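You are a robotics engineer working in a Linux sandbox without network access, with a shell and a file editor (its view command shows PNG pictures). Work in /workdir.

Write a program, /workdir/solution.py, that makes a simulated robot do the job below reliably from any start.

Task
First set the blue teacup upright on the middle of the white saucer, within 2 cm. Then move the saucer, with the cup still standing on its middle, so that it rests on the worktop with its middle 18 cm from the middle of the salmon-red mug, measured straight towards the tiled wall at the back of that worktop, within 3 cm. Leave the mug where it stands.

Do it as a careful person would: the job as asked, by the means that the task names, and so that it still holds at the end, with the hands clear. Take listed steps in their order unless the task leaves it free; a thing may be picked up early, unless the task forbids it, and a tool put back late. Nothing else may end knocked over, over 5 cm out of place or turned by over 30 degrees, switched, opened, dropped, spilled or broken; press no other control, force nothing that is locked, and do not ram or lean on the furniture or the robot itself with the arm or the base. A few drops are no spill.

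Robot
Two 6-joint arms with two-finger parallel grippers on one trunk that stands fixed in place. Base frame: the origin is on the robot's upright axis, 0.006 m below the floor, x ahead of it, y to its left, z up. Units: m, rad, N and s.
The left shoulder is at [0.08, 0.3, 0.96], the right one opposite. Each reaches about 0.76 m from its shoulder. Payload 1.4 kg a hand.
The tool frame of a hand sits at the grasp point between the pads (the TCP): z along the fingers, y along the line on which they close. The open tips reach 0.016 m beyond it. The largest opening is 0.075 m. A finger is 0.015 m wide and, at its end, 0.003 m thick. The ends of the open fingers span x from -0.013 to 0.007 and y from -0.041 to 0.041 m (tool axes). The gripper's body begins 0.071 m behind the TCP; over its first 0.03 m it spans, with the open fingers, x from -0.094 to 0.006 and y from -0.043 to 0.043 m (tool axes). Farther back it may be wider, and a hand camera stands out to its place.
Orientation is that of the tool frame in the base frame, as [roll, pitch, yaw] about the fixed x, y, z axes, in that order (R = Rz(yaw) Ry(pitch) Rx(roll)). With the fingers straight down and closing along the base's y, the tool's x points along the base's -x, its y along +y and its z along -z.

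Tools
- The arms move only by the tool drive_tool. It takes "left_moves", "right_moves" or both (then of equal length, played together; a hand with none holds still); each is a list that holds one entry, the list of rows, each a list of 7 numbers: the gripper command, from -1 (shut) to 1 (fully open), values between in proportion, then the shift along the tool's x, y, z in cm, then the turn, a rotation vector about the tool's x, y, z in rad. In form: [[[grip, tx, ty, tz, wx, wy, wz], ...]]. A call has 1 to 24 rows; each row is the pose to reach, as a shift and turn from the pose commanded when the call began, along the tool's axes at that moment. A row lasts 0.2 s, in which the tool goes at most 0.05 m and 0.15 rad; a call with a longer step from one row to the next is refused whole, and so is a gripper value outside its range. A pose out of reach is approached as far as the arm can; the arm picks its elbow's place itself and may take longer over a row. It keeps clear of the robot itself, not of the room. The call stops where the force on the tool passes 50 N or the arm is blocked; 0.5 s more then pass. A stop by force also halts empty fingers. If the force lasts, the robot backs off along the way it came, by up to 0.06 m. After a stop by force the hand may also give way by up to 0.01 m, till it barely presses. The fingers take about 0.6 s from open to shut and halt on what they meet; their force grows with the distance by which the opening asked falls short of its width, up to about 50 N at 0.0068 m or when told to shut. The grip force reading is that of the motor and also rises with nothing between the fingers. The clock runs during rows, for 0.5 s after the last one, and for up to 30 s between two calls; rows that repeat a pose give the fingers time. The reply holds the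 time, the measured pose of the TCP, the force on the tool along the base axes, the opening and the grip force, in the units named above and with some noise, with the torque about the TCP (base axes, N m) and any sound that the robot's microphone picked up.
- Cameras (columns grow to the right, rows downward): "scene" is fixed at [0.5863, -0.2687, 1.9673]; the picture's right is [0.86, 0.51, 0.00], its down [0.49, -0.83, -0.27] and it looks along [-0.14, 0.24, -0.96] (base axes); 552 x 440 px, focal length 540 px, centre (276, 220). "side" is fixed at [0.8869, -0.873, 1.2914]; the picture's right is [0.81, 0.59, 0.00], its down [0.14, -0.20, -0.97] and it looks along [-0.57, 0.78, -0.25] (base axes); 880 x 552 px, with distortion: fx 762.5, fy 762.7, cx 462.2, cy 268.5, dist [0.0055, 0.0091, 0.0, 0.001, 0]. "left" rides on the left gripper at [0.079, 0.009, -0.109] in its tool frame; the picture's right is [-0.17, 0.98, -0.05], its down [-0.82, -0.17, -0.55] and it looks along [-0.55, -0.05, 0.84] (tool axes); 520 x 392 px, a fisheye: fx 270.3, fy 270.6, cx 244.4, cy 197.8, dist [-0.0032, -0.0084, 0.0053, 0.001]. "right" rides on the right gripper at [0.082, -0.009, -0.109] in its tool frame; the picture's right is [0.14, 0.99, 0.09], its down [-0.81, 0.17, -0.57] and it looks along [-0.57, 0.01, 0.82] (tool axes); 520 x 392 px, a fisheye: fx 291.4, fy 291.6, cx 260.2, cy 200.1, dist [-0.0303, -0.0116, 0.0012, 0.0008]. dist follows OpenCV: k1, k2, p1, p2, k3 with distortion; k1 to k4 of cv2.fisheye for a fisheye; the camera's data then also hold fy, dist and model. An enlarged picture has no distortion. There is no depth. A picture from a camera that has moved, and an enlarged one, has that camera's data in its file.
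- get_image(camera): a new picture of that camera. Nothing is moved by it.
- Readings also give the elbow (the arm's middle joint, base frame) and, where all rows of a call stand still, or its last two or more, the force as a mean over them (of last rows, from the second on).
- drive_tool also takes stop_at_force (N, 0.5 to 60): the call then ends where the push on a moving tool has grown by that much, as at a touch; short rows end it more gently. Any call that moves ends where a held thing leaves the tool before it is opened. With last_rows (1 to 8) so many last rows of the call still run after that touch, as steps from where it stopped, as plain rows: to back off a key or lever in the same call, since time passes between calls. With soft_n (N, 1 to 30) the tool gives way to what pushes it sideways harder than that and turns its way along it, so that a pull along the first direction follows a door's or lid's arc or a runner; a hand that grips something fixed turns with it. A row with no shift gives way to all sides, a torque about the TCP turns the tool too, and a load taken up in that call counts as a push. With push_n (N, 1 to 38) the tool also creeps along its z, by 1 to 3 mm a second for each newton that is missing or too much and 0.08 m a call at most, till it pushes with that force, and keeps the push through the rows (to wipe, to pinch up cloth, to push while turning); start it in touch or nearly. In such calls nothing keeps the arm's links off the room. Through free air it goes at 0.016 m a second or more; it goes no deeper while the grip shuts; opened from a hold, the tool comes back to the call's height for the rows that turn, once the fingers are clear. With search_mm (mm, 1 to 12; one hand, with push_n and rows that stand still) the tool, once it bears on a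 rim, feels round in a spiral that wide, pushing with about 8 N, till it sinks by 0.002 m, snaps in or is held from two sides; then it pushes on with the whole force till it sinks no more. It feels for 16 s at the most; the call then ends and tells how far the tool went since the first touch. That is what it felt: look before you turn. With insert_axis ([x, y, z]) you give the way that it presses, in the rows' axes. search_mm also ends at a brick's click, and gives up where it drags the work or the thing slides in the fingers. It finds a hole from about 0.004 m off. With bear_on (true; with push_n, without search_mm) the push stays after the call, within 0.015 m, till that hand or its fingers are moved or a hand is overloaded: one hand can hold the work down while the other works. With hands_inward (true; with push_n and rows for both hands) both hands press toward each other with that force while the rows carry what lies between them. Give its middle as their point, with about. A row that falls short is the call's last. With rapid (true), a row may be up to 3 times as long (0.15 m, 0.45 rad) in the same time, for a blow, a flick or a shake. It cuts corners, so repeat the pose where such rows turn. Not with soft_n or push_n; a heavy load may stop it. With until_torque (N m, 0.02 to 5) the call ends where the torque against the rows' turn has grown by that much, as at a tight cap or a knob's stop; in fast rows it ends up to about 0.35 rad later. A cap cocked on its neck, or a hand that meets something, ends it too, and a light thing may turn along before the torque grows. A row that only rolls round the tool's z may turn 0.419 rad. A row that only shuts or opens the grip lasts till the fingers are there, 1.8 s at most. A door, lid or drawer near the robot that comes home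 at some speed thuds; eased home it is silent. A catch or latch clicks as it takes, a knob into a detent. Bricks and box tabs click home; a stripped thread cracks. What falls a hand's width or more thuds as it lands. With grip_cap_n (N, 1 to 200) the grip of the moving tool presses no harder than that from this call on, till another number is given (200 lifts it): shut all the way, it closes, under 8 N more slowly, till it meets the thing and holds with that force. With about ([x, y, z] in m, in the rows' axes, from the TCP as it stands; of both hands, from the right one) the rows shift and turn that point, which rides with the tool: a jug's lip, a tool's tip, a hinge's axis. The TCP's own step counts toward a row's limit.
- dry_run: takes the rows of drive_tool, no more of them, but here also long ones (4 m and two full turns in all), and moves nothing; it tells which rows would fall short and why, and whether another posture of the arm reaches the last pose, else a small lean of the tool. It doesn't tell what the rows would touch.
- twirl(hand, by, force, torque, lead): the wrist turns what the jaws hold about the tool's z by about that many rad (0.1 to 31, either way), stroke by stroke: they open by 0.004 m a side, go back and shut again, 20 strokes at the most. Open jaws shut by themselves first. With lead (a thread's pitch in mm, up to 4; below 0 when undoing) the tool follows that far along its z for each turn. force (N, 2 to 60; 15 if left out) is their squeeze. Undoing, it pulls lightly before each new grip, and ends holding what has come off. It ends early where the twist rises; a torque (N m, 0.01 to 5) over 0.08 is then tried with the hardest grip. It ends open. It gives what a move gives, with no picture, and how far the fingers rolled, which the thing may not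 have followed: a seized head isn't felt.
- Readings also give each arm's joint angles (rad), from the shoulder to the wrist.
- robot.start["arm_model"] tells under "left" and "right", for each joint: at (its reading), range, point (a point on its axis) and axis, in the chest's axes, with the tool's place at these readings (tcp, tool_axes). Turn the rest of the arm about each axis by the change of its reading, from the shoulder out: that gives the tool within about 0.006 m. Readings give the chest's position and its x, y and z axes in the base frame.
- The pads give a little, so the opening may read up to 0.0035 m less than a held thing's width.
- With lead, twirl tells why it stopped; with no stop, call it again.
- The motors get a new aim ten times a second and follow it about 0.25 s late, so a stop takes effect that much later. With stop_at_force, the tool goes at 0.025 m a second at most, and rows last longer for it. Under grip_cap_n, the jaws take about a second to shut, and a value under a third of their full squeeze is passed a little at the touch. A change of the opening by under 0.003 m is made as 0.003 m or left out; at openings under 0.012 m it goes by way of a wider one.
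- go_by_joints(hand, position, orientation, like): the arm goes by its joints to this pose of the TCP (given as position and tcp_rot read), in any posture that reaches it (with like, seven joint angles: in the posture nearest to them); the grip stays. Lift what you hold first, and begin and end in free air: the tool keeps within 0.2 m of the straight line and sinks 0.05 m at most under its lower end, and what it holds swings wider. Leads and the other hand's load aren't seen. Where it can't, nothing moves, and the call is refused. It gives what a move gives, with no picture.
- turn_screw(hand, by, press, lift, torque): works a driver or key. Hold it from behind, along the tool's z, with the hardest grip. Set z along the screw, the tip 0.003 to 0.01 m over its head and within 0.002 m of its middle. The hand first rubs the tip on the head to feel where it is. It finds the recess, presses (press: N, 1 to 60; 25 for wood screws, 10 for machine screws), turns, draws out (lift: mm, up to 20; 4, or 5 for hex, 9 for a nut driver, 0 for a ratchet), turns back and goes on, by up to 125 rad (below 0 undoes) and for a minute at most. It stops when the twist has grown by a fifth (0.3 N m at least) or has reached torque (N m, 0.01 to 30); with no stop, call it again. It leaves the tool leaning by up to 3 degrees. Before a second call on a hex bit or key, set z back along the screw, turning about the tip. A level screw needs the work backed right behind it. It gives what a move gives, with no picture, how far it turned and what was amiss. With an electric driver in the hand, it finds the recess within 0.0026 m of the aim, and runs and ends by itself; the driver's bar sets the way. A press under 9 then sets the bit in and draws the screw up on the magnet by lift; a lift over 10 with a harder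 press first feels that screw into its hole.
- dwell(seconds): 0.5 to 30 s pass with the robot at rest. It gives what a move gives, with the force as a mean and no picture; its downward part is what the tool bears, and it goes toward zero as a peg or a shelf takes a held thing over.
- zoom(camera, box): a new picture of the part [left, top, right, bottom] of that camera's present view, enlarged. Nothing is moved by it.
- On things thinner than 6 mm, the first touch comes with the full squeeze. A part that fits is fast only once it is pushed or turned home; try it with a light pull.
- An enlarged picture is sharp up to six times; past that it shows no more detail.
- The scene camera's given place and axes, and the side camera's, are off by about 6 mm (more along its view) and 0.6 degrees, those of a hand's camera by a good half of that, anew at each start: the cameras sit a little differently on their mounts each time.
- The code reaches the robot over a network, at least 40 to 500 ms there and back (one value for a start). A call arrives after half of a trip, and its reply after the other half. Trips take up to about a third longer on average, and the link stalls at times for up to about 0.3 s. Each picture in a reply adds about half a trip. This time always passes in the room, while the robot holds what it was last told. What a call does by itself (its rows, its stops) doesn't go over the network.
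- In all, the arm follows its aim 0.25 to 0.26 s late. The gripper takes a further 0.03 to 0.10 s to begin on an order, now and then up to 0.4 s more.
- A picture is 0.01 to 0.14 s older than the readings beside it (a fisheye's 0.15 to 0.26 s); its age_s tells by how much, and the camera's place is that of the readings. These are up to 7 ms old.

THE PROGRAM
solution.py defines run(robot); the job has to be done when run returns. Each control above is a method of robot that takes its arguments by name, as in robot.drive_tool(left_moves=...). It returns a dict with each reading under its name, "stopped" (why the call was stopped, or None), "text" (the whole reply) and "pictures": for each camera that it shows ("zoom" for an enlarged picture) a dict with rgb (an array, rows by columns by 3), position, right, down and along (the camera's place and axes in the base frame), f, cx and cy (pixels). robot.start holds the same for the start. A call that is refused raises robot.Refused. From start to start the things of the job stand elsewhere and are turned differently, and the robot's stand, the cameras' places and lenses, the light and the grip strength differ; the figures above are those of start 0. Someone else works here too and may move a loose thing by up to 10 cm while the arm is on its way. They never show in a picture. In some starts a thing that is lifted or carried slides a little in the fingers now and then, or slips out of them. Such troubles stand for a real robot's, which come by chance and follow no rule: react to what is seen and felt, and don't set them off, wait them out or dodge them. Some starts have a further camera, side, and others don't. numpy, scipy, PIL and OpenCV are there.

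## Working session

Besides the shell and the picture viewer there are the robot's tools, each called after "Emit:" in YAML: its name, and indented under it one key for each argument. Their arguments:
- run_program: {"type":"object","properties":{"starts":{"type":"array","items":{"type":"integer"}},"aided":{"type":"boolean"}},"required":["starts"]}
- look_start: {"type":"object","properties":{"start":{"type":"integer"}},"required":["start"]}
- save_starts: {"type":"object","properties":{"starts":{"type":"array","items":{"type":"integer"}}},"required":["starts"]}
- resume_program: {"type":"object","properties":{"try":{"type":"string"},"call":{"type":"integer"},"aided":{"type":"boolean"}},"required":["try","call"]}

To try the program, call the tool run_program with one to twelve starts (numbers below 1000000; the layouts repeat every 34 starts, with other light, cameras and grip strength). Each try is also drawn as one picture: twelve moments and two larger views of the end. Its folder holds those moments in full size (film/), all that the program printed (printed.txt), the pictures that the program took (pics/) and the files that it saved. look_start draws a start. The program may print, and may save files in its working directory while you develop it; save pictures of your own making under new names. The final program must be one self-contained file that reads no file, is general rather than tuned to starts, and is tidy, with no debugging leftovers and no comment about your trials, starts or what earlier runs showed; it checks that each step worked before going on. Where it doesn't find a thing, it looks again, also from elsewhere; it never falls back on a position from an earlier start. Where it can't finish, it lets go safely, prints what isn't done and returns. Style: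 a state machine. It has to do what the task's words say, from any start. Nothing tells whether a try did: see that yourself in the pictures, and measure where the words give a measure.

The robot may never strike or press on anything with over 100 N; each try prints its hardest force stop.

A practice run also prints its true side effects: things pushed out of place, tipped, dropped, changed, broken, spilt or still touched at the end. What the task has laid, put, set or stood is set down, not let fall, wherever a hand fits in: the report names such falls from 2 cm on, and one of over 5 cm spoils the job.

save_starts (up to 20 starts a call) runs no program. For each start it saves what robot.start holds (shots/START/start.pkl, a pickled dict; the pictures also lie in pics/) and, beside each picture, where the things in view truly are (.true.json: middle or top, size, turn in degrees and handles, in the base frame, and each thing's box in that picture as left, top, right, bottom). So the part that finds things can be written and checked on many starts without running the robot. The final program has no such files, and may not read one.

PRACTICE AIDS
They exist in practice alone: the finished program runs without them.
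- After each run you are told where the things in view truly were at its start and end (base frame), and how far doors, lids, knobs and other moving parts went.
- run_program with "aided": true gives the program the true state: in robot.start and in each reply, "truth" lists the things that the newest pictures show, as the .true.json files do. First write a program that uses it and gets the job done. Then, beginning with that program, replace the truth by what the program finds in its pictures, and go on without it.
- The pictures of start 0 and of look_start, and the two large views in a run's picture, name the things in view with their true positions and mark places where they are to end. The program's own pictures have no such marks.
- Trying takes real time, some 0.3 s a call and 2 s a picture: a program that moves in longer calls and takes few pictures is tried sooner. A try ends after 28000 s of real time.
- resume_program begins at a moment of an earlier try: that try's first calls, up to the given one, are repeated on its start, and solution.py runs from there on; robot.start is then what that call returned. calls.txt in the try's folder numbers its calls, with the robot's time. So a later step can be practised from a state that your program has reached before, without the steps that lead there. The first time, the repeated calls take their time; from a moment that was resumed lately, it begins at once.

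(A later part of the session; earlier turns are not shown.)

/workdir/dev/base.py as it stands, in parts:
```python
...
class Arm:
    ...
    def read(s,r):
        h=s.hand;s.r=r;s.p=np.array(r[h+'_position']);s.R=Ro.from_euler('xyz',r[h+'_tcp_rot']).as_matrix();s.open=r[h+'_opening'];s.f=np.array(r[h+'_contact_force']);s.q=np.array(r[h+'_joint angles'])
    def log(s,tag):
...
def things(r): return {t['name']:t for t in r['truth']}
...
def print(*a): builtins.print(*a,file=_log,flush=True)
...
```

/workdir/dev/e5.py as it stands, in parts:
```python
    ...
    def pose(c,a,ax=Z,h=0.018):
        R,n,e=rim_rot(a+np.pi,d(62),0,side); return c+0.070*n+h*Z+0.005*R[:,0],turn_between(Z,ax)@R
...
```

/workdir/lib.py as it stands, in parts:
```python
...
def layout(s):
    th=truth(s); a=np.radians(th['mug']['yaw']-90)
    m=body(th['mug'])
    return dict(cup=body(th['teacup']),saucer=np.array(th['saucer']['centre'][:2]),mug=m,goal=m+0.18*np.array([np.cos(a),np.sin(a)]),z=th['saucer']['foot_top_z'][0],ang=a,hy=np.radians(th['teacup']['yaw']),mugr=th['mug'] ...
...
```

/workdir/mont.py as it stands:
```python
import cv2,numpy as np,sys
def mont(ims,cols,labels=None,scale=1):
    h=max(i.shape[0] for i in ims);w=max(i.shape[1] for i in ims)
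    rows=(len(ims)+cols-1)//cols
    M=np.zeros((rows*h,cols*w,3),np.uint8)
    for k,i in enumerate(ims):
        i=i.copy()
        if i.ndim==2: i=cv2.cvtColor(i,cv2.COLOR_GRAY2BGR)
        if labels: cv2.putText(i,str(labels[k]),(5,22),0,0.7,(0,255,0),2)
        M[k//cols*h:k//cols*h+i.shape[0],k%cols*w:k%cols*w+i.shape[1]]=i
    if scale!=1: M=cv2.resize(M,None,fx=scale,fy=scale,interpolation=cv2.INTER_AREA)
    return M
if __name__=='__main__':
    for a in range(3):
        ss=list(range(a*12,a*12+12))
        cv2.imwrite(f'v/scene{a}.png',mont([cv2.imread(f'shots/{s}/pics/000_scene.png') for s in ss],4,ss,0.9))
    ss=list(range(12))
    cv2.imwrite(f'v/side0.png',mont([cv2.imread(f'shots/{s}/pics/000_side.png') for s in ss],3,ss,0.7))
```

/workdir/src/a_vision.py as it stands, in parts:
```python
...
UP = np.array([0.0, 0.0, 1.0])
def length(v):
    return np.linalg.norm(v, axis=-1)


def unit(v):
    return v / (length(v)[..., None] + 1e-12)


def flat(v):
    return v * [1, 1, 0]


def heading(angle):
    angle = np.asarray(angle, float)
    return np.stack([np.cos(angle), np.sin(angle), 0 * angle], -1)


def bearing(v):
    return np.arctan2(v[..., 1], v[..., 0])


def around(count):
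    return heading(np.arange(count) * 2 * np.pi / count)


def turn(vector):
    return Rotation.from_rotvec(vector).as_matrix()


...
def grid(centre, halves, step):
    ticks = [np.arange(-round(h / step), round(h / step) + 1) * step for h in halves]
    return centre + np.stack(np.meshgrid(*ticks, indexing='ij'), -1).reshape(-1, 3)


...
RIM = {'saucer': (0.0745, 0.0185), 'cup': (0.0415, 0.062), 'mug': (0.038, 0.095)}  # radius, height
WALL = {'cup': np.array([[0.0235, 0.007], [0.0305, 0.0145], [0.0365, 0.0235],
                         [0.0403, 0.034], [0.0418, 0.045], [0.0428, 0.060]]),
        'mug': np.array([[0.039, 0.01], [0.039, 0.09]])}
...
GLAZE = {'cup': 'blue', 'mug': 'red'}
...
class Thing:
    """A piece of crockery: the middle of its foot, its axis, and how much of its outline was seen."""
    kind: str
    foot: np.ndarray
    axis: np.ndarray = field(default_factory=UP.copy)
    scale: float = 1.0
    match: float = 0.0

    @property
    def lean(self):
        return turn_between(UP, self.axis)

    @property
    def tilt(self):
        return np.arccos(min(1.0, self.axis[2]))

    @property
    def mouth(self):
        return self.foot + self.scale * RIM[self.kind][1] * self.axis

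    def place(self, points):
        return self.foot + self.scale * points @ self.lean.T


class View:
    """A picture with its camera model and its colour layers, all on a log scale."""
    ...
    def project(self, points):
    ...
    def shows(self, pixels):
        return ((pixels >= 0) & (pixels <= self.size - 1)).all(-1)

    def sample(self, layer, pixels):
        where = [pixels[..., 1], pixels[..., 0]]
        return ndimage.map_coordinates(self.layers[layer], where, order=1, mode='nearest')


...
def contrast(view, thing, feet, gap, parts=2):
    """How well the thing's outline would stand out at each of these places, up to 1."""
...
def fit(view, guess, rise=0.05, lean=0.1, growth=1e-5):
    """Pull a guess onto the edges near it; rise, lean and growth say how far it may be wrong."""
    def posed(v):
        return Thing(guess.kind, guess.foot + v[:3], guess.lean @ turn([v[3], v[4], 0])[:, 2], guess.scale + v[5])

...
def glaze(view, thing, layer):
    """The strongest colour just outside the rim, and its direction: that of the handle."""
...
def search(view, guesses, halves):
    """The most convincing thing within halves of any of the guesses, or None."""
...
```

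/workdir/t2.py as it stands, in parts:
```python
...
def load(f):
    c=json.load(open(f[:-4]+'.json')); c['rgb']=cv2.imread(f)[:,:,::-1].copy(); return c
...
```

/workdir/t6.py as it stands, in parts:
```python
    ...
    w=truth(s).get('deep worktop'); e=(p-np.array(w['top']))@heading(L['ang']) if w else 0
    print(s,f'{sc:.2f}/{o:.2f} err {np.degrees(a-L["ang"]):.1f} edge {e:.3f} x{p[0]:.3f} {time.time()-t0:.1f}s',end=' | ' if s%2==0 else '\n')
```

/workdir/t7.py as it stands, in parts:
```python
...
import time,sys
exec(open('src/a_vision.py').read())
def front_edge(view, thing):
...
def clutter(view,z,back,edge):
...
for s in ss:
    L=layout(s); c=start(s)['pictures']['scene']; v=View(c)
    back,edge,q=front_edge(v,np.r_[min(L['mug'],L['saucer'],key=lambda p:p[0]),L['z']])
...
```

View /workdir/v/a.png

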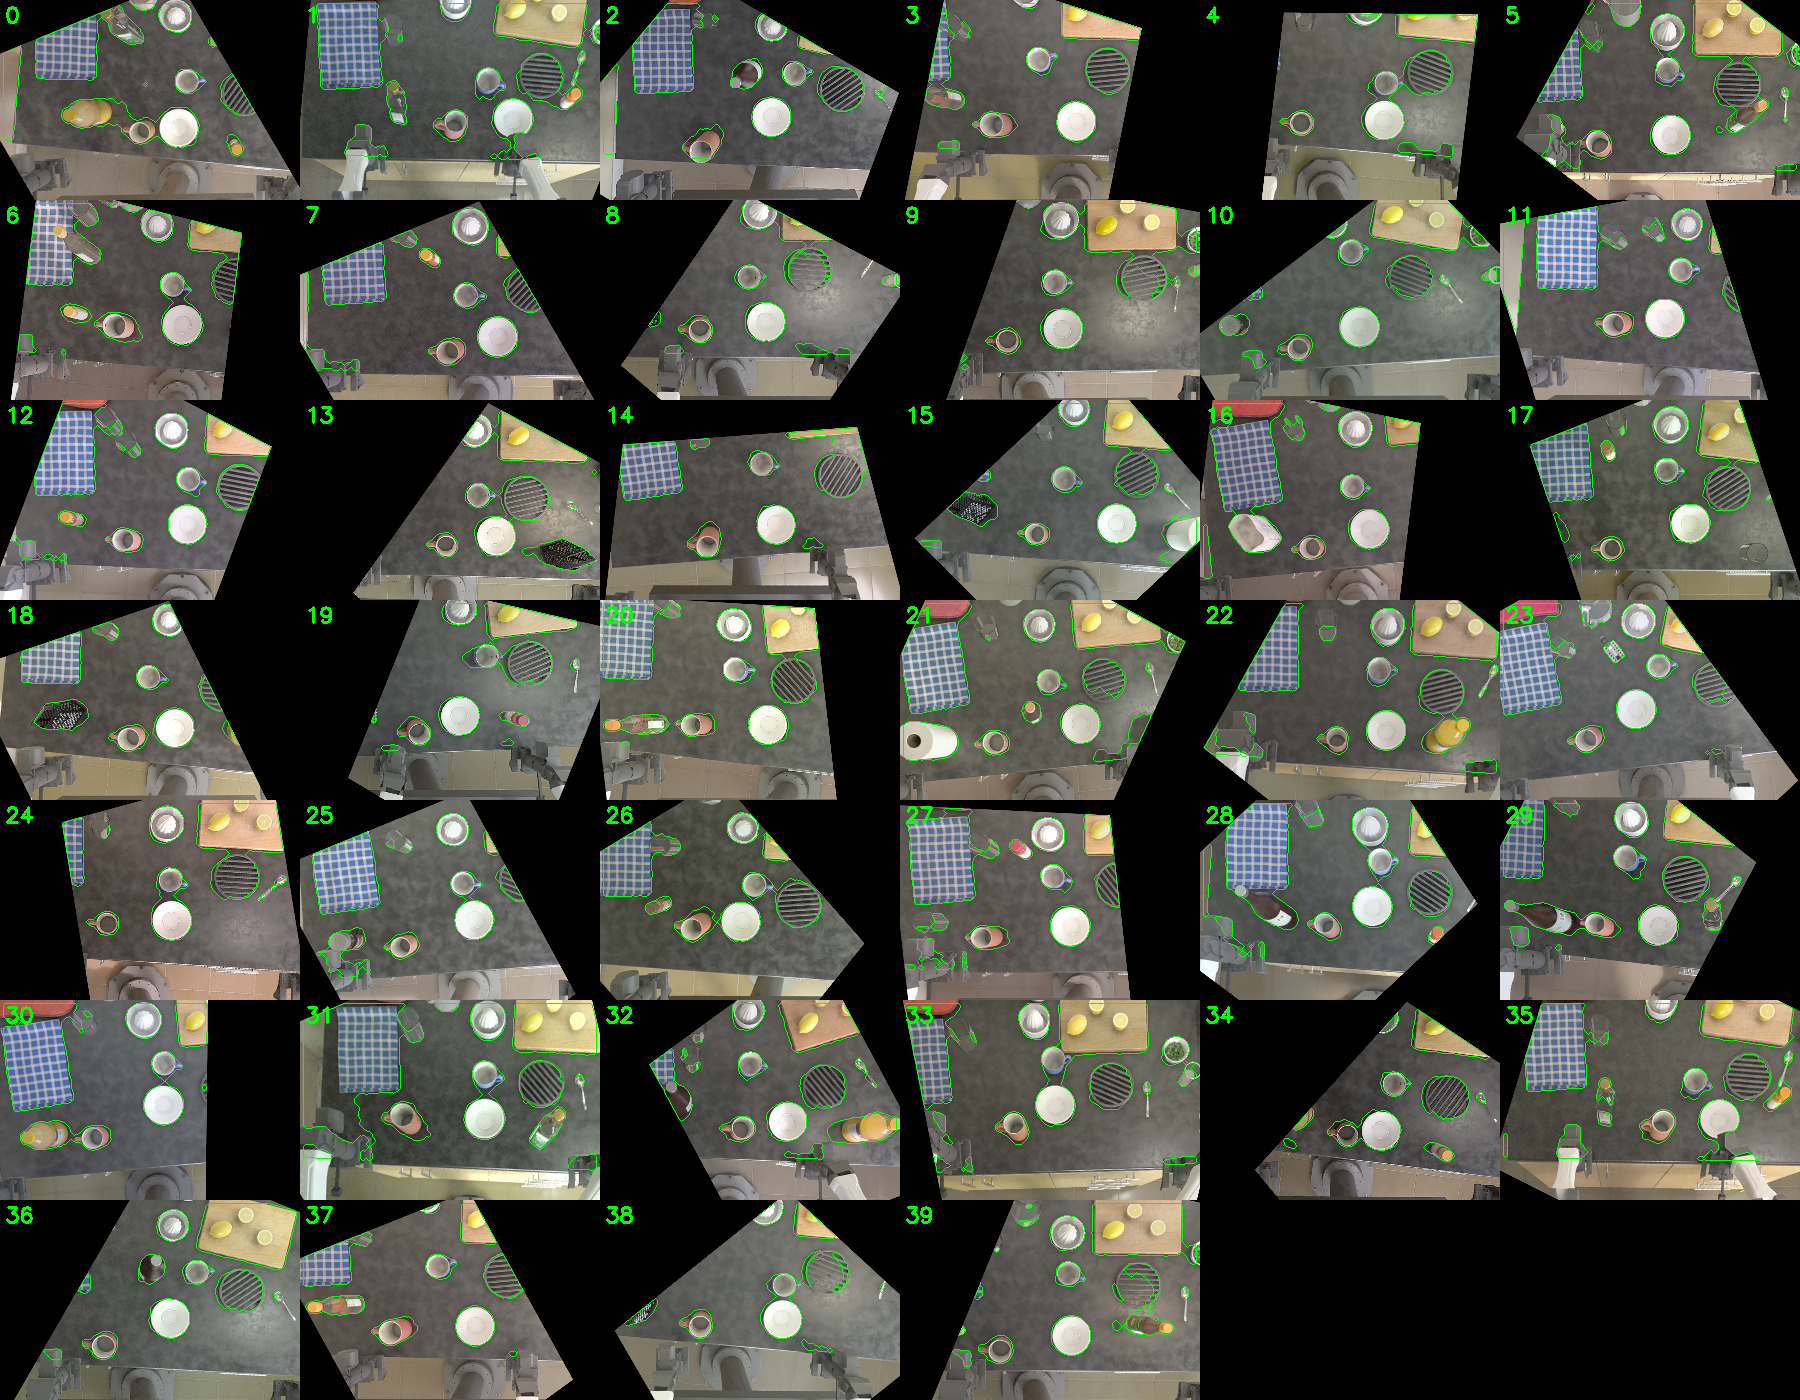

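```bash
cd /workdir && python - <<'E'
s=open('src/a_vision.py').read()
s+='''

def locate(view, guess, halves):
    """Fit a thing that lies within halves of the guess."""
    for span, step, gap in ((halves, 0.005, 0.004), ([0.008] * 3, 0.002, 0.002)):
        feet = grid(guess.foot, span, step)
        guess = replace(guess, foot=feet[contrast(view, guess, feet, gap).argmax()])
    return fit(view, guess)


# ---------------------------------------------------------------- seeing the worktop

def colours(view, pixels, tint):
    return np.stack([view.sample('light', pixels), tint * view.sample('blue', pixels),
                     3 * view.sample('red', pixels)], -1)


def front_edge(view, nearest):
    """The worktop's front edge, before the nearest thing: (a point on it, the way to the wall, its clarity)."""
    angles = np.radians(np.arange(-20, 20.1, 0.25))
    depths = np.arange(0.24, max(0.3, nearest[0] - 0.03), 0.0015)
    points = depths[:, None] * heading(0) + nearest[2] * UP
    scores = []
    for angle in angles:
        pixels = view.project(points[:, None] + np.arange(-0.5, 0.5, 0.008)[:, None] * heading(angle + np.pi / 2))
        seen, colour = view.shows(pixels), colours(view, pixels, 3)
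        step = length(ndimage.uniform_filter1d(colour[2:] - colour[:-2], 7, axis=1))
        score = (np.sqrt(step) * seen[2:] * seen[:-2]).mean(1)
        scores.append(score - ndimage.uniform_filter1d(score, 15))
    a, d = np.unravel_index(np.argmax(scores * np.exp(6 * depths[1:-1])), np.shape(scores))
    return points[d + 1], heading(angles[a]), scores[a][d]


class Clutter:
    """Where the scene camera sees anything but bare worktop and the job's own things."""
    CELL = 0.004
    TALLEST = 0.32

    def __init__(self, view, edge, back, things):
        self.eye, self.floor = view.eye, edge[2]
        cells = grid(np.array([0.6, 0, self.floor]), (0.4, 0.6, 0), self.CELL).reshape(201, 301, 3)
        self.corner = cells[0, 0]
        pixels = view.project(cells)
        top = view.shows(pixels) & ((cells - edge) @ back > 0.012)
        colour = colours(view, pixels, 2)
        usual = np.median(colour[top], 0)
        odd = length(colour - usual) > 0.35
        for _ in range(6):
            bare = (top & ~ndimage.binary_dilation(odd))[..., None] * 1.0
            ground = ((ndimage.gaussian_filter(colour * bare, (10, 10, 0)) + 0.01 * usual)
                      / (ndimage.gaussian_filter(bare, (10, 10, 0)) + 0.01))
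            odd = ndimage.gaussian_filter(np.minimum(length(colour - ground), 0.5), 1.2) > 0.23
        taken = ndimage.binary_fill_holes(ndimage.binary_closing(top & odd, iterations=3))
        for thing in things:
            for share in np.linspace(-1, 1, 7):
                centre = self.shadow(thing.foot + share * (thing.mouth - thing.foot))
                taken &= length(cells - centre) > 0.088
        self.gaps = ndimage.distance_transform_edt(~ndimage.binary_opening(taken, iterations=3)) * self.CELL

    def shadow(self, points):
        return self.eye + (points - self.eye) * ((self.eye[2] - self.floor) / (self.eye[2] - points[..., 2:]))

    def gap(self, points):
        """How far the points are at least from whatever may stand there."""
        gaps = [ndimage.map_coordinates(self.gaps, np.moveaxis((p - self.corner) / self.CELL, -1, 0)[:2],
                                        order=1, mode='nearest') for p in (points, self.shadow(points))]
        return np.maximum(np.maximum(*gaps), points[..., 2] - self.floor - self.TALLEST)
'''
s=s.replace("    match: float = 0.0\n","    match: float = 0.0\n    handle: np.ndarray = None\n")
s=s.replace("return Thing(guess.kind, guess.foot + v[:3], guess.lean @ turn([v[3], v[4], 0])[:, 2], guess.scale + v[5])","axis = guess.lean @ turn([v[3], v[4], 0])[:, 2]\n        return replace(guess, foot=guess.foot + v[:3], axis=axis, scale=guess.scale + v[5])")
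open('src/a_vision.py','w').write(s)
E
cat > src/b_arm.py <<'E'


# ---------------------------------------------------------------- the arms
# A posture is (swing, shoulder, elbow, wrist pitch, wrist yaw, roll); a path is an array of postures.

SHOULDER = {'right': np.array([0.06, -0.3, 0.96]), 'left': np.array([0.06, 0.3, 0.96])}
HUB, UPPER_ARM, FOREARM, WRIST, FOREARM_BEND = 0.02, 0.264, 0.2523, 0.074, 0.2402
TOOL = np.array([0.044, 0.0, 0.1663])
LOWEST = np.array([-2.0, -1.5, 0.26, -1.525, -1.5, -2.04])
HIGHEST = np.array([2.0, 2.0, 2.79, 1.525, 1.5, 2.04])
SPARE = np.array([0.9, 0.1, 0.1, 0.035, 0.2, 0.06])
FRICTION = np.array([0.003, 0.011, 0.006, 0.006, 0.005, 0.005])  # rad that a joint stays behind
STIFFNESS = np.array([80, 80, 80, 10, 10, 10])  # N m / rad
FOLDED = np.array([0.0, -0.66, 1.82, 1.22, 0.0, 0.0])


class Setback(Exception):
    """A step has not gone as it should."""


def forward(hand, posture):
    """The tool's place and axes, and the places of elbow and wrist."""
    swing, shoulder, elbow, pitch, yaw, roll = np.asarray(posture).T
    out, dip = heading(swing), shoulder + elbow + FOREARM_BEND + pitch

    def link(angle):
        return np.sin(angle)[..., None] * out + np.cos(angle)[..., None] * UP

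    axes = (Rotation.from_euler('ZY', np.stack([swing, dip], -1))
            * Rotation.from_euler('XZ', np.stack([yaw, roll], -1))).as_matrix()
    at_elbow = SHOULDER[hand] + HUB * out + UPPER_ARM * link(shoulder)
    at_wrist = at_elbow + FOREARM * link(shoulder + elbow)
    return at_wrist + WRIST * link(dip) + axes @ TOOL, axes, at_elbow, at_wrist


def inverse(hand, place, axes):
    """The elbow-up posture for a tool pose; the arm comes out straight where it is too short."""
    x, z = axes[..., 0], axes[..., 2]
    root = place - axes @ TOOL - SHOULDER[hand]
    swing = bearing(root)
    out, across = heading(swing), heading(swing + np.pi / 2)
    dip = np.arctan2((z * out).sum(-1), z[..., 2]) % (2 * np.pi)
    level_x = np.cos(dip)[..., None] * out - np.sin(dip)[..., None] * UP
    roll = np.arctan2((x * np.cross(z, level_x)).sum(-1), (x * level_x).sum(-1))
    ahead, above = length(flat(root)) - WRIST * np.sin(dip) - HUB, root[..., 2] - WRIST * np.cos(dip)
    cosine = (ahead ** 2 + above ** 2 - UPPER_ARM ** 2 - FOREARM ** 2) / (2 * UPPER_ARM * FOREARM)
    elbow = np.arccos(np.clip(cosine, -1, 1))
    shoulder = np.arctan2(ahead, above) - np.arctan2(FOREARM * np.sin(elbow), UPPER_ARM + FOREARM * np.cos(elbow))
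    return np.stack([swing, shoulder, elbow, dip - shoulder - elbow - FOREARM_BEND,
                     -np.arcsin(np.clip((z * across).sum(-1), -1, 1)), roll], -1)


def reachable(postures):
    return ((postures > LOWEST + SPARE) & (postures < HIGHEST - SPARE)).all(-1)


def within_limits(postures):
    """The nearest postures that the joints allow; a straight elbow is bent without lowering the wrist."""
    bend = np.maximum(LOWEST[2] - postures[..., 2:3], 0)
    return np.clip(postures + bend * [0, -0.49, 1, -0.51, 0, 0], LOWEST, HIGHEST)


def shifted(hand, posture, shift):
    place, axes = forward(hand, posture)[:2]
    return within_limits(inverse(hand, place + shift, axes))


def raised(hand, postures, rise):
    """The postures with the tool higher by rise, by the shoulder alone."""
    lever = length(flat(forward(hand, postures)[0] - SHOULDER[hand])) - HUB
    return postures - np.multiply.outer(rise / lever, np.eye(6)[1])


def subdivide(hand, path, step):
    """The path after its first posture, in steps no longer than step for the tool."""
    pieces = []
    for a, b in zip(path[:-1], path[1:]):
        places, axes = forward(hand, np.linspace(a, b, 9))[:2]
        turns = Rotation.from_matrix(axes[1:] @ axes[:-1].transpose(0, 2, 1)).magnitude()
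        count = 8 * max(length(np.diff(places, axis=0)).max() / step, turns.max() / min(0.13, 5 * step))
        pieces.append(np.linspace(a, b, int(count) + 2)[1:])
    return np.concatenate(pieces)


class Arm:
    """One arm, driven with allowance for the friction in its joints and their give under a load."""

    def __init__(self, robot, hand):
        self.robot, self.hand = robot, hand
        self.note(robot.start)
        self.aim, self.grip, self.load = (self.place, self.axes), self.opening, 0.0

    def note(self, reply):
        self.place = np.array(reply[self.hand + '_position'])
        self.axes = Rotation.from_euler('xyz', reply[self.hand + '_tcp_rot']).as_matrix()
        self.posture = inverse(self.hand, self.place, self.axes)
        self.opening = reply[self.hand + '_opening']

    def look(self):
        return View(self.robot.get_image(camera=self.hand)['pictures'][self.hand])

    def play(self, places, axes, grips, **options):
        for first in range(0, len(places), 24):
            part = slice(first, first + 24)
            origin, frame = self.aim
            rows = np.c_[np.clip(grips[part] / 0.0375 - 1, -1, 1), 100 * (places[part] - origin) @ frame,
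                         Rotation.from_matrix(frame.T @ axes[part]).as_rotvec()]
            reply = self.robot.drive_tool(**{self.hand + '_moves': [rows.tolist()]}, **options)
            self.note(reply)
            if reply['stopped'] or 'out of reach' in reply['text']:
                self.aim = self.place, self.axes
                raise Setback(reply['stopped'] or 'a pose was out of reach')
            self.aim = places[part][-1], axes[part][-1]

    def levers(self, posture):
        """How far a held thing rises for each joint's turn."""
        places, axes = forward(self.hand, posture + 1e-4 * np.eye(7, 6))[:2]
        heights = places[:, 2] + 0.03 * axes[:, 2, 2]
        return (heights[:6] - heights[6]) / 1e-4

    def follow(self, path, step=0.035, opening=None):
        """Go through the postures and come to rest, while the jaws go to the given opening."""
        path = within_limits(np.array(path))
        aims = path + FRICTION * np.clip(np.diff([self.posture, *path], axis=0) / 0.004, -1, 1)
        aims += [self.load * self.levers(posture) / STIFFNESS for posture in path]
        aims = subdivide(self.hand, [inverse(self.hand, *self.aim), *within_limits(aims)], step)
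        grips = np.full(len(aims) + 2, self.grip)
        if opening is not None:
            grips, self.grip = np.linspace(max(self.opening, 0.013), opening, len(grips)), opening
        self.play(*forward(self.hand, np.r_[aims, aims[[-1, -1]]])[:2], grips)

    def settle(self, path, step=0.01, tries=2):
        """Follow the path, then make up for any sag by learning the load."""
        self.follow(path, step)
        end = within_limits(path[-1])
        for _ in range(tries):
            sag = forward(self.hand, end)[0][2] - self.place[2]
            if abs(sag) < 0.004:
                break
            self.load = np.clip(self.load + sag / np.sum(self.levers(end) ** 2 / STIFFNESS), -1.5, 7)
            self.follow([end], 0.008)

    def shut(self, force):
        """Close the jaws where the hand is; the opening tells afterwards what they hold."""
        self.grip = 0.0
        try:
            self.play(self.aim[0][None], self.aim[1][None], np.zeros(1), grip_cap_n=force)
        except Setback:
            pass

    def fold(self):
        """Go to the resting posture before the worktop, which also renews the commanded pose."""
        place, axes = forward(self.hand, FOLDED)[:2]
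        like = [0, FOLDED[1], 0, FOLDED[2] + FOREARM_BEND, FOLDED[3], np.pi / 2, 0]
        self.note(self.robot.go_by_joints(hand=self.hand, position=place.tolist(), like=[float(a) for a in like],
                                          orientation=Rotation.from_matrix(axes).as_euler('xyz').tolist()))
        arrived = length(self.place - place) < 0.03
        self.aim, self.load = (place, axes) if arrived else (self.place, self.axes), 0.0
E
cat > src/c_plan.py <<'E'


# ---------------------------------------------------------------- planning
# Both cup and saucer are pinched by the rim. `side` (1 or -1) says on which side the hand's camera is.

HAND_BALLS = np.array([  # x, y, z and radius in the tool's axes: fingers, body, motor, camera
    [-0.005, 0, 0, 0.012], [-0.015, 0, -0.025, 0.02], [-0.04, 0, -0.032, 0.02], [-0.02, 0, -0.055, 0.028],
    [-0.07, 0, -0.055, 0.028], [-0.015, 0.028, -0.078, 0.022], [-0.015, -0.028, -0.078, 0.022],
    [-0.074, 0.028, -0.078, 0.022], [-0.074, -0.028, -0.078, 0.022], [-0.044, 0, -0.115, 0.033],
    [-0.044, 0, -0.165, 0.038], [0.085, 0, -0.122, 0.022], [0.035, 0, -0.118, 0.02]])
ARM_SHARES, ARM_RADIUS = np.array([0.4, 0.6, 0.8, 1.0]), 0.04
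WELL_HEIGHT, CUP_FOOT = 0.006, 0.022
CUP_WALL_LEAN, SAUCER_RIM_LEAN = np.radians(10), np.radians(62)


@dataclass
class World:
    """What the scene camera has shown; back points from the worktop's front edge to the wall."""
    cup: Thing
    saucer: Thing
    mug: Thing
    edge: np.ndarray
    back: np.ndarray
    clutter: Clutter

    @property
    def goal(self):
        return self.mug.foot + 0.18 * self.back

    def crowding(self, hand, postures, things):
        """A cost for each posture that grows as the arm comes near the clutter, the worktop or these things."""
        place, axes, elbow, wrist = forward(hand, postures)
        centres = np.concatenate([place[:, None] + HAND_BALLS[:, :3] @ axes.transpose(0, 2, 1),
                                  elbow[:, None] + ARM_SHARES[:, None] * (wrist - elbow)[:, None]], 1)
        radii = np.r_[HAND_BALLS[:, 3], ARM_RADIUS + 0 * ARM_SHARES]
        cost = 0.5 * nearness((self.clutter.gap(centres) - radii).min(1), 0.03)
        cost += nearness((centres[..., 2] - radii)[:, 2:].min(1) - self.edge[2], 0.008)
        for thing in things:
            cost += nearness((gap_to(thing, centres) - radii).min(1), 0.035)
        return cost


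def nearness(gap, margin):
    return np.clip(1 - gap / margin, 0, 3) ** 2


def gap_to(thing, points):
    """How far the points are from a cup or mug and its handle."""
    radius, height = np.multiply(RIM[thing.kind], thing.scale)
    local = (points - thing.foot) @ thing.lean
    body = np.maximum(length(flat(local)) - radius - 0.002, local[..., 2] - height)
    loop = thing.foot + 0.6 * height * thing.axis + (radius + 0.015) * thing.handle
    return np.minimum(body, length(points - loop) - 0.28 * height)


def rim_pinch(thing, toward, lean, side):
    """Tool poses astride the near rim, heading toward and leaning from the thing's axis by these angles."""
    ahead, lean = heading(toward), np.asarray(lean)[..., None]
    z, outward = np.sin(lean) * ahead - np.cos(lean) * UP, -np.cos(lean) * ahead - np.sin(lean) * UP
    x = np.cross(side * outward, z)
    if thing.kind == 'cup':
        point = 0.062 * UP - 0.0405 * ahead + 0.008 * z + 0.017 * lean * outward
    else:
        point = 0.021 * UP - 0.070 * ahead
    return thing.place(point + 0.0055 * x), thing.lean @ np.stack([x, side * outward, z], -1)


def cup_opening(lean):
    return min(0.05, 0.024 + 0.034 * lean)


def out_of_cup(cup, axes):
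    """The direction in which open fingers come off a cup's rim."""
    return unit(0.4 * cup.axis - 0.6 * axes[:, 2])


def handle_in_the_way(cup, toward):
    return -heading(toward) @ cup.lean.T @ cup.handle > np.cos(np.radians(38))


def pinched_cup(side):
    """How a cup usually sits in shut fingers, in the tool's axes."""
    cup = Thing('cup', np.zeros(3))
    place, axes = rim_pinch(cup, 0, CUP_WALL_LEAN, side)
    return replace(cup, foot=-place @ axes, axis=UP @ axes)


def carried(held, place, axes):
    return replace(held, foot=place + axes @ held.foot, axis=axes @ held.axis)


def pairs(first, second):
    return [np.radians(v).ravel() for v in np.meshgrid(first, second)]


def plan_pinch(world, hand, side, cup, towards, offset=0):
    """The best pinch of the cup from these headings: (cost, posture, heading, lean)."""
    toward, lean = pairs(np.degrees(towards), np.arange(8, 80))
    place, axes = rim_pinch(cup, toward, lean, side)
    postures = inverse(hand, place, axes)
    cost = 2 * lean ** 2 + 0.5 * postures[:, 4] ** 2 + 3 * handle_in_the_way(cup, toward)
    cost += world.crowding(hand, inverse(hand, place - offset, axes), [world.mug])
    cost[~reachable(postures)] = np.inf
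    best = cost.argmin()
    return cost[best], postures[best], toward[best], lean[best]


def plan_set_down(world, hand, held, stand):
    """How to put the held cup where the cup stand is, as upright as the reach allows: (cost, posture, tilt)."""
    toward, tilt = pairs(np.arange(-90, 91, 5), np.arange(0, 60))
    ahead = unit(held.foot - (held.foot @ held.axis) * held.axis)
    frame = np.stack([ahead, np.cross(held.axis, ahead), held.axis])
    axes = stand.lean @ Rotation.from_euler('ZY', np.c_[toward, -tilt]).as_matrix() @ frame
    postures = inverse(hand, stand.foot + CUP_FOOT * np.sin(tilt)[:, None] * UP - axes @ held.foot, axes)
    cost = 3 * tilt + 0.5 * postures[:, 4] ** 2 + world.crowding(hand, postures, [world.mug])
    cost[~reachable(postures)] = np.inf
    best = cost.argmin()
    return cost[best], postures[best], tilt[best]


def at_height(hand, postures, held, height):
    """The postures raised or lowered till the held cup's lowest point is at this height."""
    wall = np.r_[[[CUP_FOOT, 0]], WALL['cup']]
    skin = held.place((around(12)[:, None] * wall[:, :1] + UP * wall[:, 1:]).reshape(-1, 3))
    for _ in range(3):
        place, axes = forward(hand, postures)[:2]
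        postures = raised(hand, postures, height - place[..., 2] - (axes[..., 2, :] @ skin.T).min(-1))
    return postures


def choose_cup_grip(world):
    """The hand, side and heading that best take the cup to the saucer."""
    options = []
    for hand in SHOULDER:
        for side in (1, -1):
            take, first, toward, _ = plan_pinch(world, hand, side, world.cup, np.radians(np.arange(-180, 180, 5)))
            stand = Thing('cup', world.saucer.foot + WELL_HEIGHT * UP)
            leave, last, _ = plan_set_down(world, hand, pinched_cup(side), stand)
            if np.isfinite(take + leave):
                way = at_height(hand, np.linspace(first, last, 9), pinched_cup(side), world.edge[2] + 0.035)
                options.append((take + leave + world.crowding(hand, way, [world.mug]).max(), hand, side, toward))
    if not options:
        raise Setback('the cup is out of reach')
    return min(options)[1:]


def plan_transit(world, hand, target):
    """The freest of a few paths from the folded arm to the target posture."""
    fingers = unit(flat(forward(hand, target)[1][:, 2]))
    options = []
    for rise in (0.05, 0.1, 0.15):
        for back in (0.02, 0.08):
            above = raised(hand, shifted(hand, target, -back * fingers), rise)
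            for aside in (0, 0.25, -0.25, 0.5, -0.5):
                ready = np.r_[np.clip(target[0] + aside, -0.8, 0.8), FOLDED[1:5], target[5]]
                path = np.array([ready, above, target])
                cost = world.crowding(hand, subdivide(hand, path, 0.02), [world.mug, world.cup]).sum()
                options.append((cost + rise + back + 0.3 * abs(aside), path))
    return min(options, key=lambda option: option[0])[1]


def plan_slide(world):
    """The cheapest way of the saucer to its goal, up to the first change of grip: (hand, side, feet, headings)."""
    step, grips = 0.015, [(hand, side) for hand in SHOULDER for side in (1, -1)]
    towards = np.radians(np.arange(-100, 101, 10))
    start, journey = world.saucer.foot, np.round((world.goal - world.saucer.foot)[:2] / step).astype(int)
    ticks = [np.arange(min(n, 0) - 14, max(n, 0) + 15) * step for n in journey]
    cells = start + np.stack(np.meshgrid(*ticks, [0], indexing='ij'), -1)[:, :, 0]
    radius = RIM['saucer'][0]
    ground = (nearness(world.clutter.gap(cells) - radius, 0.015)
              + nearness(gap_to(world.mug, cells + 0.02 * UP) - radius, 0.025)
              + nearness((cells - world.edge) @ world.back - 0.05, 0.03))

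    cost = np.full((len(grips), len(towards), *ground.shape), np.inf)
    for g, (hand, side) in enumerate(grips):
        place, axes = rim_pinch(world.saucer, towards, SAUCER_RIM_LEAN, side)
        postures = inverse(hand, place[:, None, None] + cells - start, axes[:, None, None])
        able = reachable(postures)
        strain = postures[able][:, 4] ** 2 + 4 * nearness(postures[able][:, 2] - LOWEST[2], 0.45)
        cost[g][able] = 1 + strain + 20 * world.crowding(hand, postures[able], [world.mug])
    cost += 20 * ground

    nodes = np.arange(cost.size).reshape(cost.shape)
    loose = np.broadcast_to(cost.size + np.arange(ground.size).reshape(ground.shape), cost.shape)
    source, target = (cost.size + length(cells - end).argmin() for end in (start, world.goal))
    fouled = (loose == source) & handle_in_the_way(world.cup, towards)[:, None, None]
    links = [(nodes, loose, 0.4 + 0.1 * cost + 5 * fouled)]
    for move in grid(0, (1, 1, 1), 1)[:13]:
        a, b = ((..., *(slice(max(s * d, 0), n + min(s * d, 0)) for d, n in zip(move, cost.shape[1:])))
                for s in (1, -1))
        links.append((nodes[a], nodes[b], (cost[a] + cost[b]) / 2 * step * length(move)))
    tails, heads, weights = (np.concatenate([part.ravel() for part in column]) for column in zip(*links))
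    usable = np.isfinite(weights)
    graph = sparse.csr_matrix((weights[usable], (tails[usable], heads[usable])), [cost.size + ground.size] * 2)
    onward = dijkstra(graph, directed=False, indices=target, return_predecessors=True)[1]

    leg = [onward[source]]
    if leg[0] < 0:
        raise Setback('the saucer cannot be taken to its place')
    while onward[leg[-1]] < cost.size:
        leg.append(onward[leg[-1]])
    g, t, i, j = np.unravel_index(leg, cost.shape)
    feet = cells[i, j]
    if onward[leg[-1]] == target:
        feet = feet + np.linspace(0, 1, len(feet))[:, None] * flat(world.goal - feet[-1])
    way = np.pad(np.c_[feet, towards[t]], ((6, 6), (0, 0)), 'reflect', reflect_type='odd')
    way = ndimage.gaussian_filter1d(way, 1.3, axis=0)[6:-6]
    return *grips[g[0]], way[:, :3], way[:, 3]
E
cat > t8.py <<'E'
from lib import *
import time,sys
for f in 'a_vision b_arm c_plan'.split(): exec(open(f'src/{f}.py').read())
np.set_printoptions(precision=3,suppress=True,linewidth=200)
st=start(0)
print(forward('right',FOLDED)[0], [ (inverse(h,np.array(st[h+'_position']),Rotation.from_euler('xyz',st[h+'_tcp_rot']).as_matrix()),st[h+'_joint angles']) for h in SHOULDER])
def world_of(s):
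    L=layout(s); v=View(start(s)['pictures']['scene']); T={}
    for k in ('saucer','cup','mug'):
        t=search(v,[Thing(k,np.r_[L[k],L['z']],scale=sc) for sc in ((0.95,1.05) if k=='mug' else (1,))],(0.04,0.04,0))[0][1]
        T[k]=fit(v,t,rise=0.0001,lean=0.0001,growth=0.05 if k=='mug' else 1e-5)
        if k in GLAZE: T[k].handle=glaze(v,T[k],GLAZE[k])[1]
    e,b,q=front_edge(v,min((t.foot for t in T.values()),key=lambda p:p[0]))
    return World(T['cup'],T['saucer'],T['mug'],e,b,Clutter(v,e,b,T.values())),v
def draw(im,hand,q,col):
    place,axes,el,wr=forward(hand,q)
    for b in HAND_BALLS[[0,2,4,7,9,10,11]]: cv2.circle(im,px(place+axes@b[:3]),int(b[3]/RES),col,1)
    cv2.line(im,px(el),px(wr),col,2)
RES=0.003
px=lambda p:(int((0.45-p[1])/RES),int((0.92-p[0])/RES))
if __name__=='__main__':
  ims=[];ss=[int(a) for a in sys.argv[1:]]
  for s in ss:
    W,v=world_of(s); t0=time.time()
    X,Y=np.meshgrid(np.arange(0.92,0.2,-RES),np.arange(0.45,-0.45,-RES),indexing='ij'); P=np.stack([X,Y,X*0+W.edge[2]],-1); uv=v.project(P).astype(np.float32)
    im=cv2.remap(v.camera['rgb'][:,:,::-1],uv[...,0],uv[...,1],cv2.INTER_LINEAR); m=W.clutter.gap(P)<0.002; im[m&~ndimage.binary_erosion(m)]=(0,0,255)
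    hand,side,toward=choose_cup_grip(W); c,q,toward,lean=plan_pinch(W,hand,side,W.cup,[toward]); draw(im,hand,q,(255,200,0))
    c2,q2,tilt=plan_set_down(W,hand,pinched_cup(side),Thing('cup',W.saucer.foot+0.006*UP))
    o=f'{s} mh{np.degrees(bearing(W.mug.handle)):.0f} cup {hand[0]}{side} to{np.degrees(toward):.0f} b{np.degrees(lean):.0f} cr{W.crowding(hand,q[None],[W.mug])[0]:.1f} t{np.degrees(tilt):.0f} cr{W.crowding(hand,q2[None],[W.mug])[0]:.1f}'
    for k in range(3):
        W.cup=replace(W.cup,foot=W.saucer.foot)
        hand,side,feet,tw=plan_slide(W)
        pl,ax=rim_pinch(W.saucer,tw,SAUCER_RIM_LEAN,side); qs=inverse(hand,pl+feet-feet[0],ax)
        o+=f' | {hand[0]}{side} {np.degrees(tw[0]):.0f}>{np.degrees(tw[-1]):.0f} cr{W.crowding(hand,qs,[W.mug]).max():.1f} e{qs[:,2].min():.2f} sg{(W.clutter.gap(feet)-0.0745).min():.3f}'
        cv2.polylines(im,[np.array([px(p) for p in feet])],False,(0,255,0),1); cv2.circle(im,px(feet[-1]),int(0.0745/RES),(0,255,0),1); draw(im,hand,qs[-1],(0,255,255)); draw(im,hand,qs[0],(255,0,255))
        W.saucer=replace(W.saucer,foot=feet[-1])
        if length(flat(feet[-1]-W.goal))<0.005: break
    print(o,f'{time.time()-t0:.1f}s'); ims.append(im)
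  cv2.imwrite('v/a.png',mont(ims,6,ss))
E
python t8.py $(seq 0 33)
```

```text
[ 0.231 -0.3    1.039] [(array([-0.631,  0.024,  1.345,  1.529,  0.008, -0.625]), [-0.632, 0.024, 0.0, 1.585, 1.529, 1.578, -0.627]), (array([-0.006,  0.085,  1.287,  1.531, -0.006,  0.004]), [0.005, 0.086, 0.0, 1.527, 1.531, 1.576, -0.005])]
0 mh84 cup r-1 to5 b25 cr0.0 t0 cr0.0 | r-1 20>60 cr0.0 e0.90 sg0.053 0.5s
1 mh90 cup r-1 to15 b24 cr0.0 t0 cr0.0 | l1 -40>-40 cr0.4 e1.24 sg0.023 | l1 -40>-30 cr0.1 e1.30 sg0.023 | l1 -30>-40 cr0.1 e1.30 sg0.023 1.0s
2 mh-24 cup r1 to-5 b39 cr0.0 t0 cr0.0 | r-1 20>50 cr0.2 e1.10 sg0.005 0.5s
3 mh-90 cup r-1 to20 b58 cr0.0 t0 cr0.0 | r1 30>70 cr0.0 e0.29 sg0.071 0.5s
4 mh84 cup r1 to-5 b32 cr0.0 t0 cr0.0 | r1 0>60 cr0.0 e0.55 sg0.047 0.5s
5 mh102 cup r1 to25 b35 cr0.0 t0 cr0.0 | r-1 20>60 cr0.0 e0.96 sg0.006 0.5s
6 mh84 cup r-1 to10 b23 cr0.0 t0 cr0.0 | r-1 20>50 cr0.0 e0.94 sg0.071 0.5s
7 mh90 cup r-1 to10 b17 cr0.0 t0 cr0.0 | r-1 10>60 cr0.0 e1.45 sg0.063 0.4s
8 mh90 cup r1 to35 b41 cr0.0 t0 cr0.0 | r1 10>60 cr0.1 e0.56 sg0.084 0.5s
9 mh90 cup r1 to30 b33 cr0.0 t0 cr0.0 | r-1 30>60 cr0.0 e0.79 sg0.200 0.5s
10 mh96 cup r-1 to10 b64 cr0.0 t0 cr0.0 | r-1 30>60 cr0.0 e0.80 sg0.070 0.4s
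11 mh84 cup r-1 to10 b34 cr0.0 t0 cr0.0 | r1 30>60 cr0.0 e0.95 sg0.040 0.4s
12 mh90 cup r-1 to-5 b23 cr0.0 t0 cr0.0 | r1 30>60 cr0.0 e1.47 sg0.078 0.4s
13 mh90 cup r-1 to0 b17 cr0.1 t0 cr0.0 | r-1 0>50 cr0.2 e1.47 sg0.017 0.4s
14 mh-12 cup r1 to30 b51 cr0.0 t0 cr0.0 | r-1 0>60 cr0.0 e0.61 sg0.022 0.5s
15 mh84 cup r1 to25 b31 cr0.0 t0 cr0.0 | r-1 0>60 cr0.0 e1.03 sg0.048 0.5s
16 mh96 cup r-1 to20 b30 cr0.0 t0 cr0.0 | r1 30>70 cr0.0 e1.20 sg0.038 0.4s
17 mh90 cup r-1 to15 b37 cr0.0 t0 cr0.0 | r-1 20>60 cr0.0 e1.14 sg0.013 0.5s
18 mh84 cup r-1 to10 b37 cr0.0 t0 cr0.0 | r-1 20>50 cr0.0 e1.30 sg0.075 0.4s
19 mh84 cup r1 to5 b54 cr0.0 t0 cr0.0 | r1 10>70 cr0.0 e0.71 sg0.085 0.4s
20 mh-84 cup l-1 to-25 b43 cr0.0 t6 cr0.0 | r1 30>70 cr0.2 e0.47 sg0.032 0.5s
21 mh96 cup r1 to35 b34 cr0.5 t0 cr0.1 | l-1 -40>-30 cr0.0 e1.67 sg0.024 | r-1 0>60 cr2.3 e0.60 sg0.009 0.8s
22 mh96 cup r-1 to10 b31 cr0.0 t0 cr0.0 | r1 20>60 cr0.0 e1.58 sg0.074 0.5s
23 mh96 cup l1 to-15 b52 cr0.0 t1 cr0.0 | r1 40>60 cr0.5 e0.58 sg0.032 0.4s
24 mh84 cup r1 to25 b30 cr0.0 t0 cr0.0 | r1 30>60 cr0.0 e0.73 sg0.032 0.4s
25 mh90 cup r-1 to15 b29 cr0.0 t0 cr0.0 | r-1 20>60 cr0.0 e0.90 sg0.027 0.4s
26 mh-48 cup l-1 to-35 b40 cr0.0 t0 cr0.0 | r-1 30>40 cr1.3 e0.51 sg0.058 0.4s
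27 mh-72 cup r-1 to10 b35 cr0.0 t0 cr0.0 | r1 30>70 cr0.2 e0.61 sg0.003 0.5s
28 mh96 cup r-1 to-5 b37 cr0.0 t0 cr0.0 | r1 30>60 cr0.0 e1.23 sg0.078 0.4s
29 mh-96 cup l-1 to-25 b46 cr0.0 t1 cr0.0 | r1 30>70 cr0.3 e0.64 sg0.016 0.4s
30 mh96 cup r-1 to15 b44 cr0.0 t3 cr0.0 | r1 30>70 cr0.0 e0.64 sg0.015 0.4s
31 mh96 cup r-1 to10 b26 cr0.0 t0 cr0.0 | r1 20>60 cr0.0 e1.09 sg0.002 0.4s
32 mh84 cup l-1 to-45 b48 cr0.0 t15 cr0.1 | r1 -20>60 cr1.7 e1.31 sg0.032 0.4s
33 mh102 cup r-1 to10 b48 cr0.0 t6 cr0.0 | r-1 30>60 cr0.0 e0.67 sg0.065 0.4s
```

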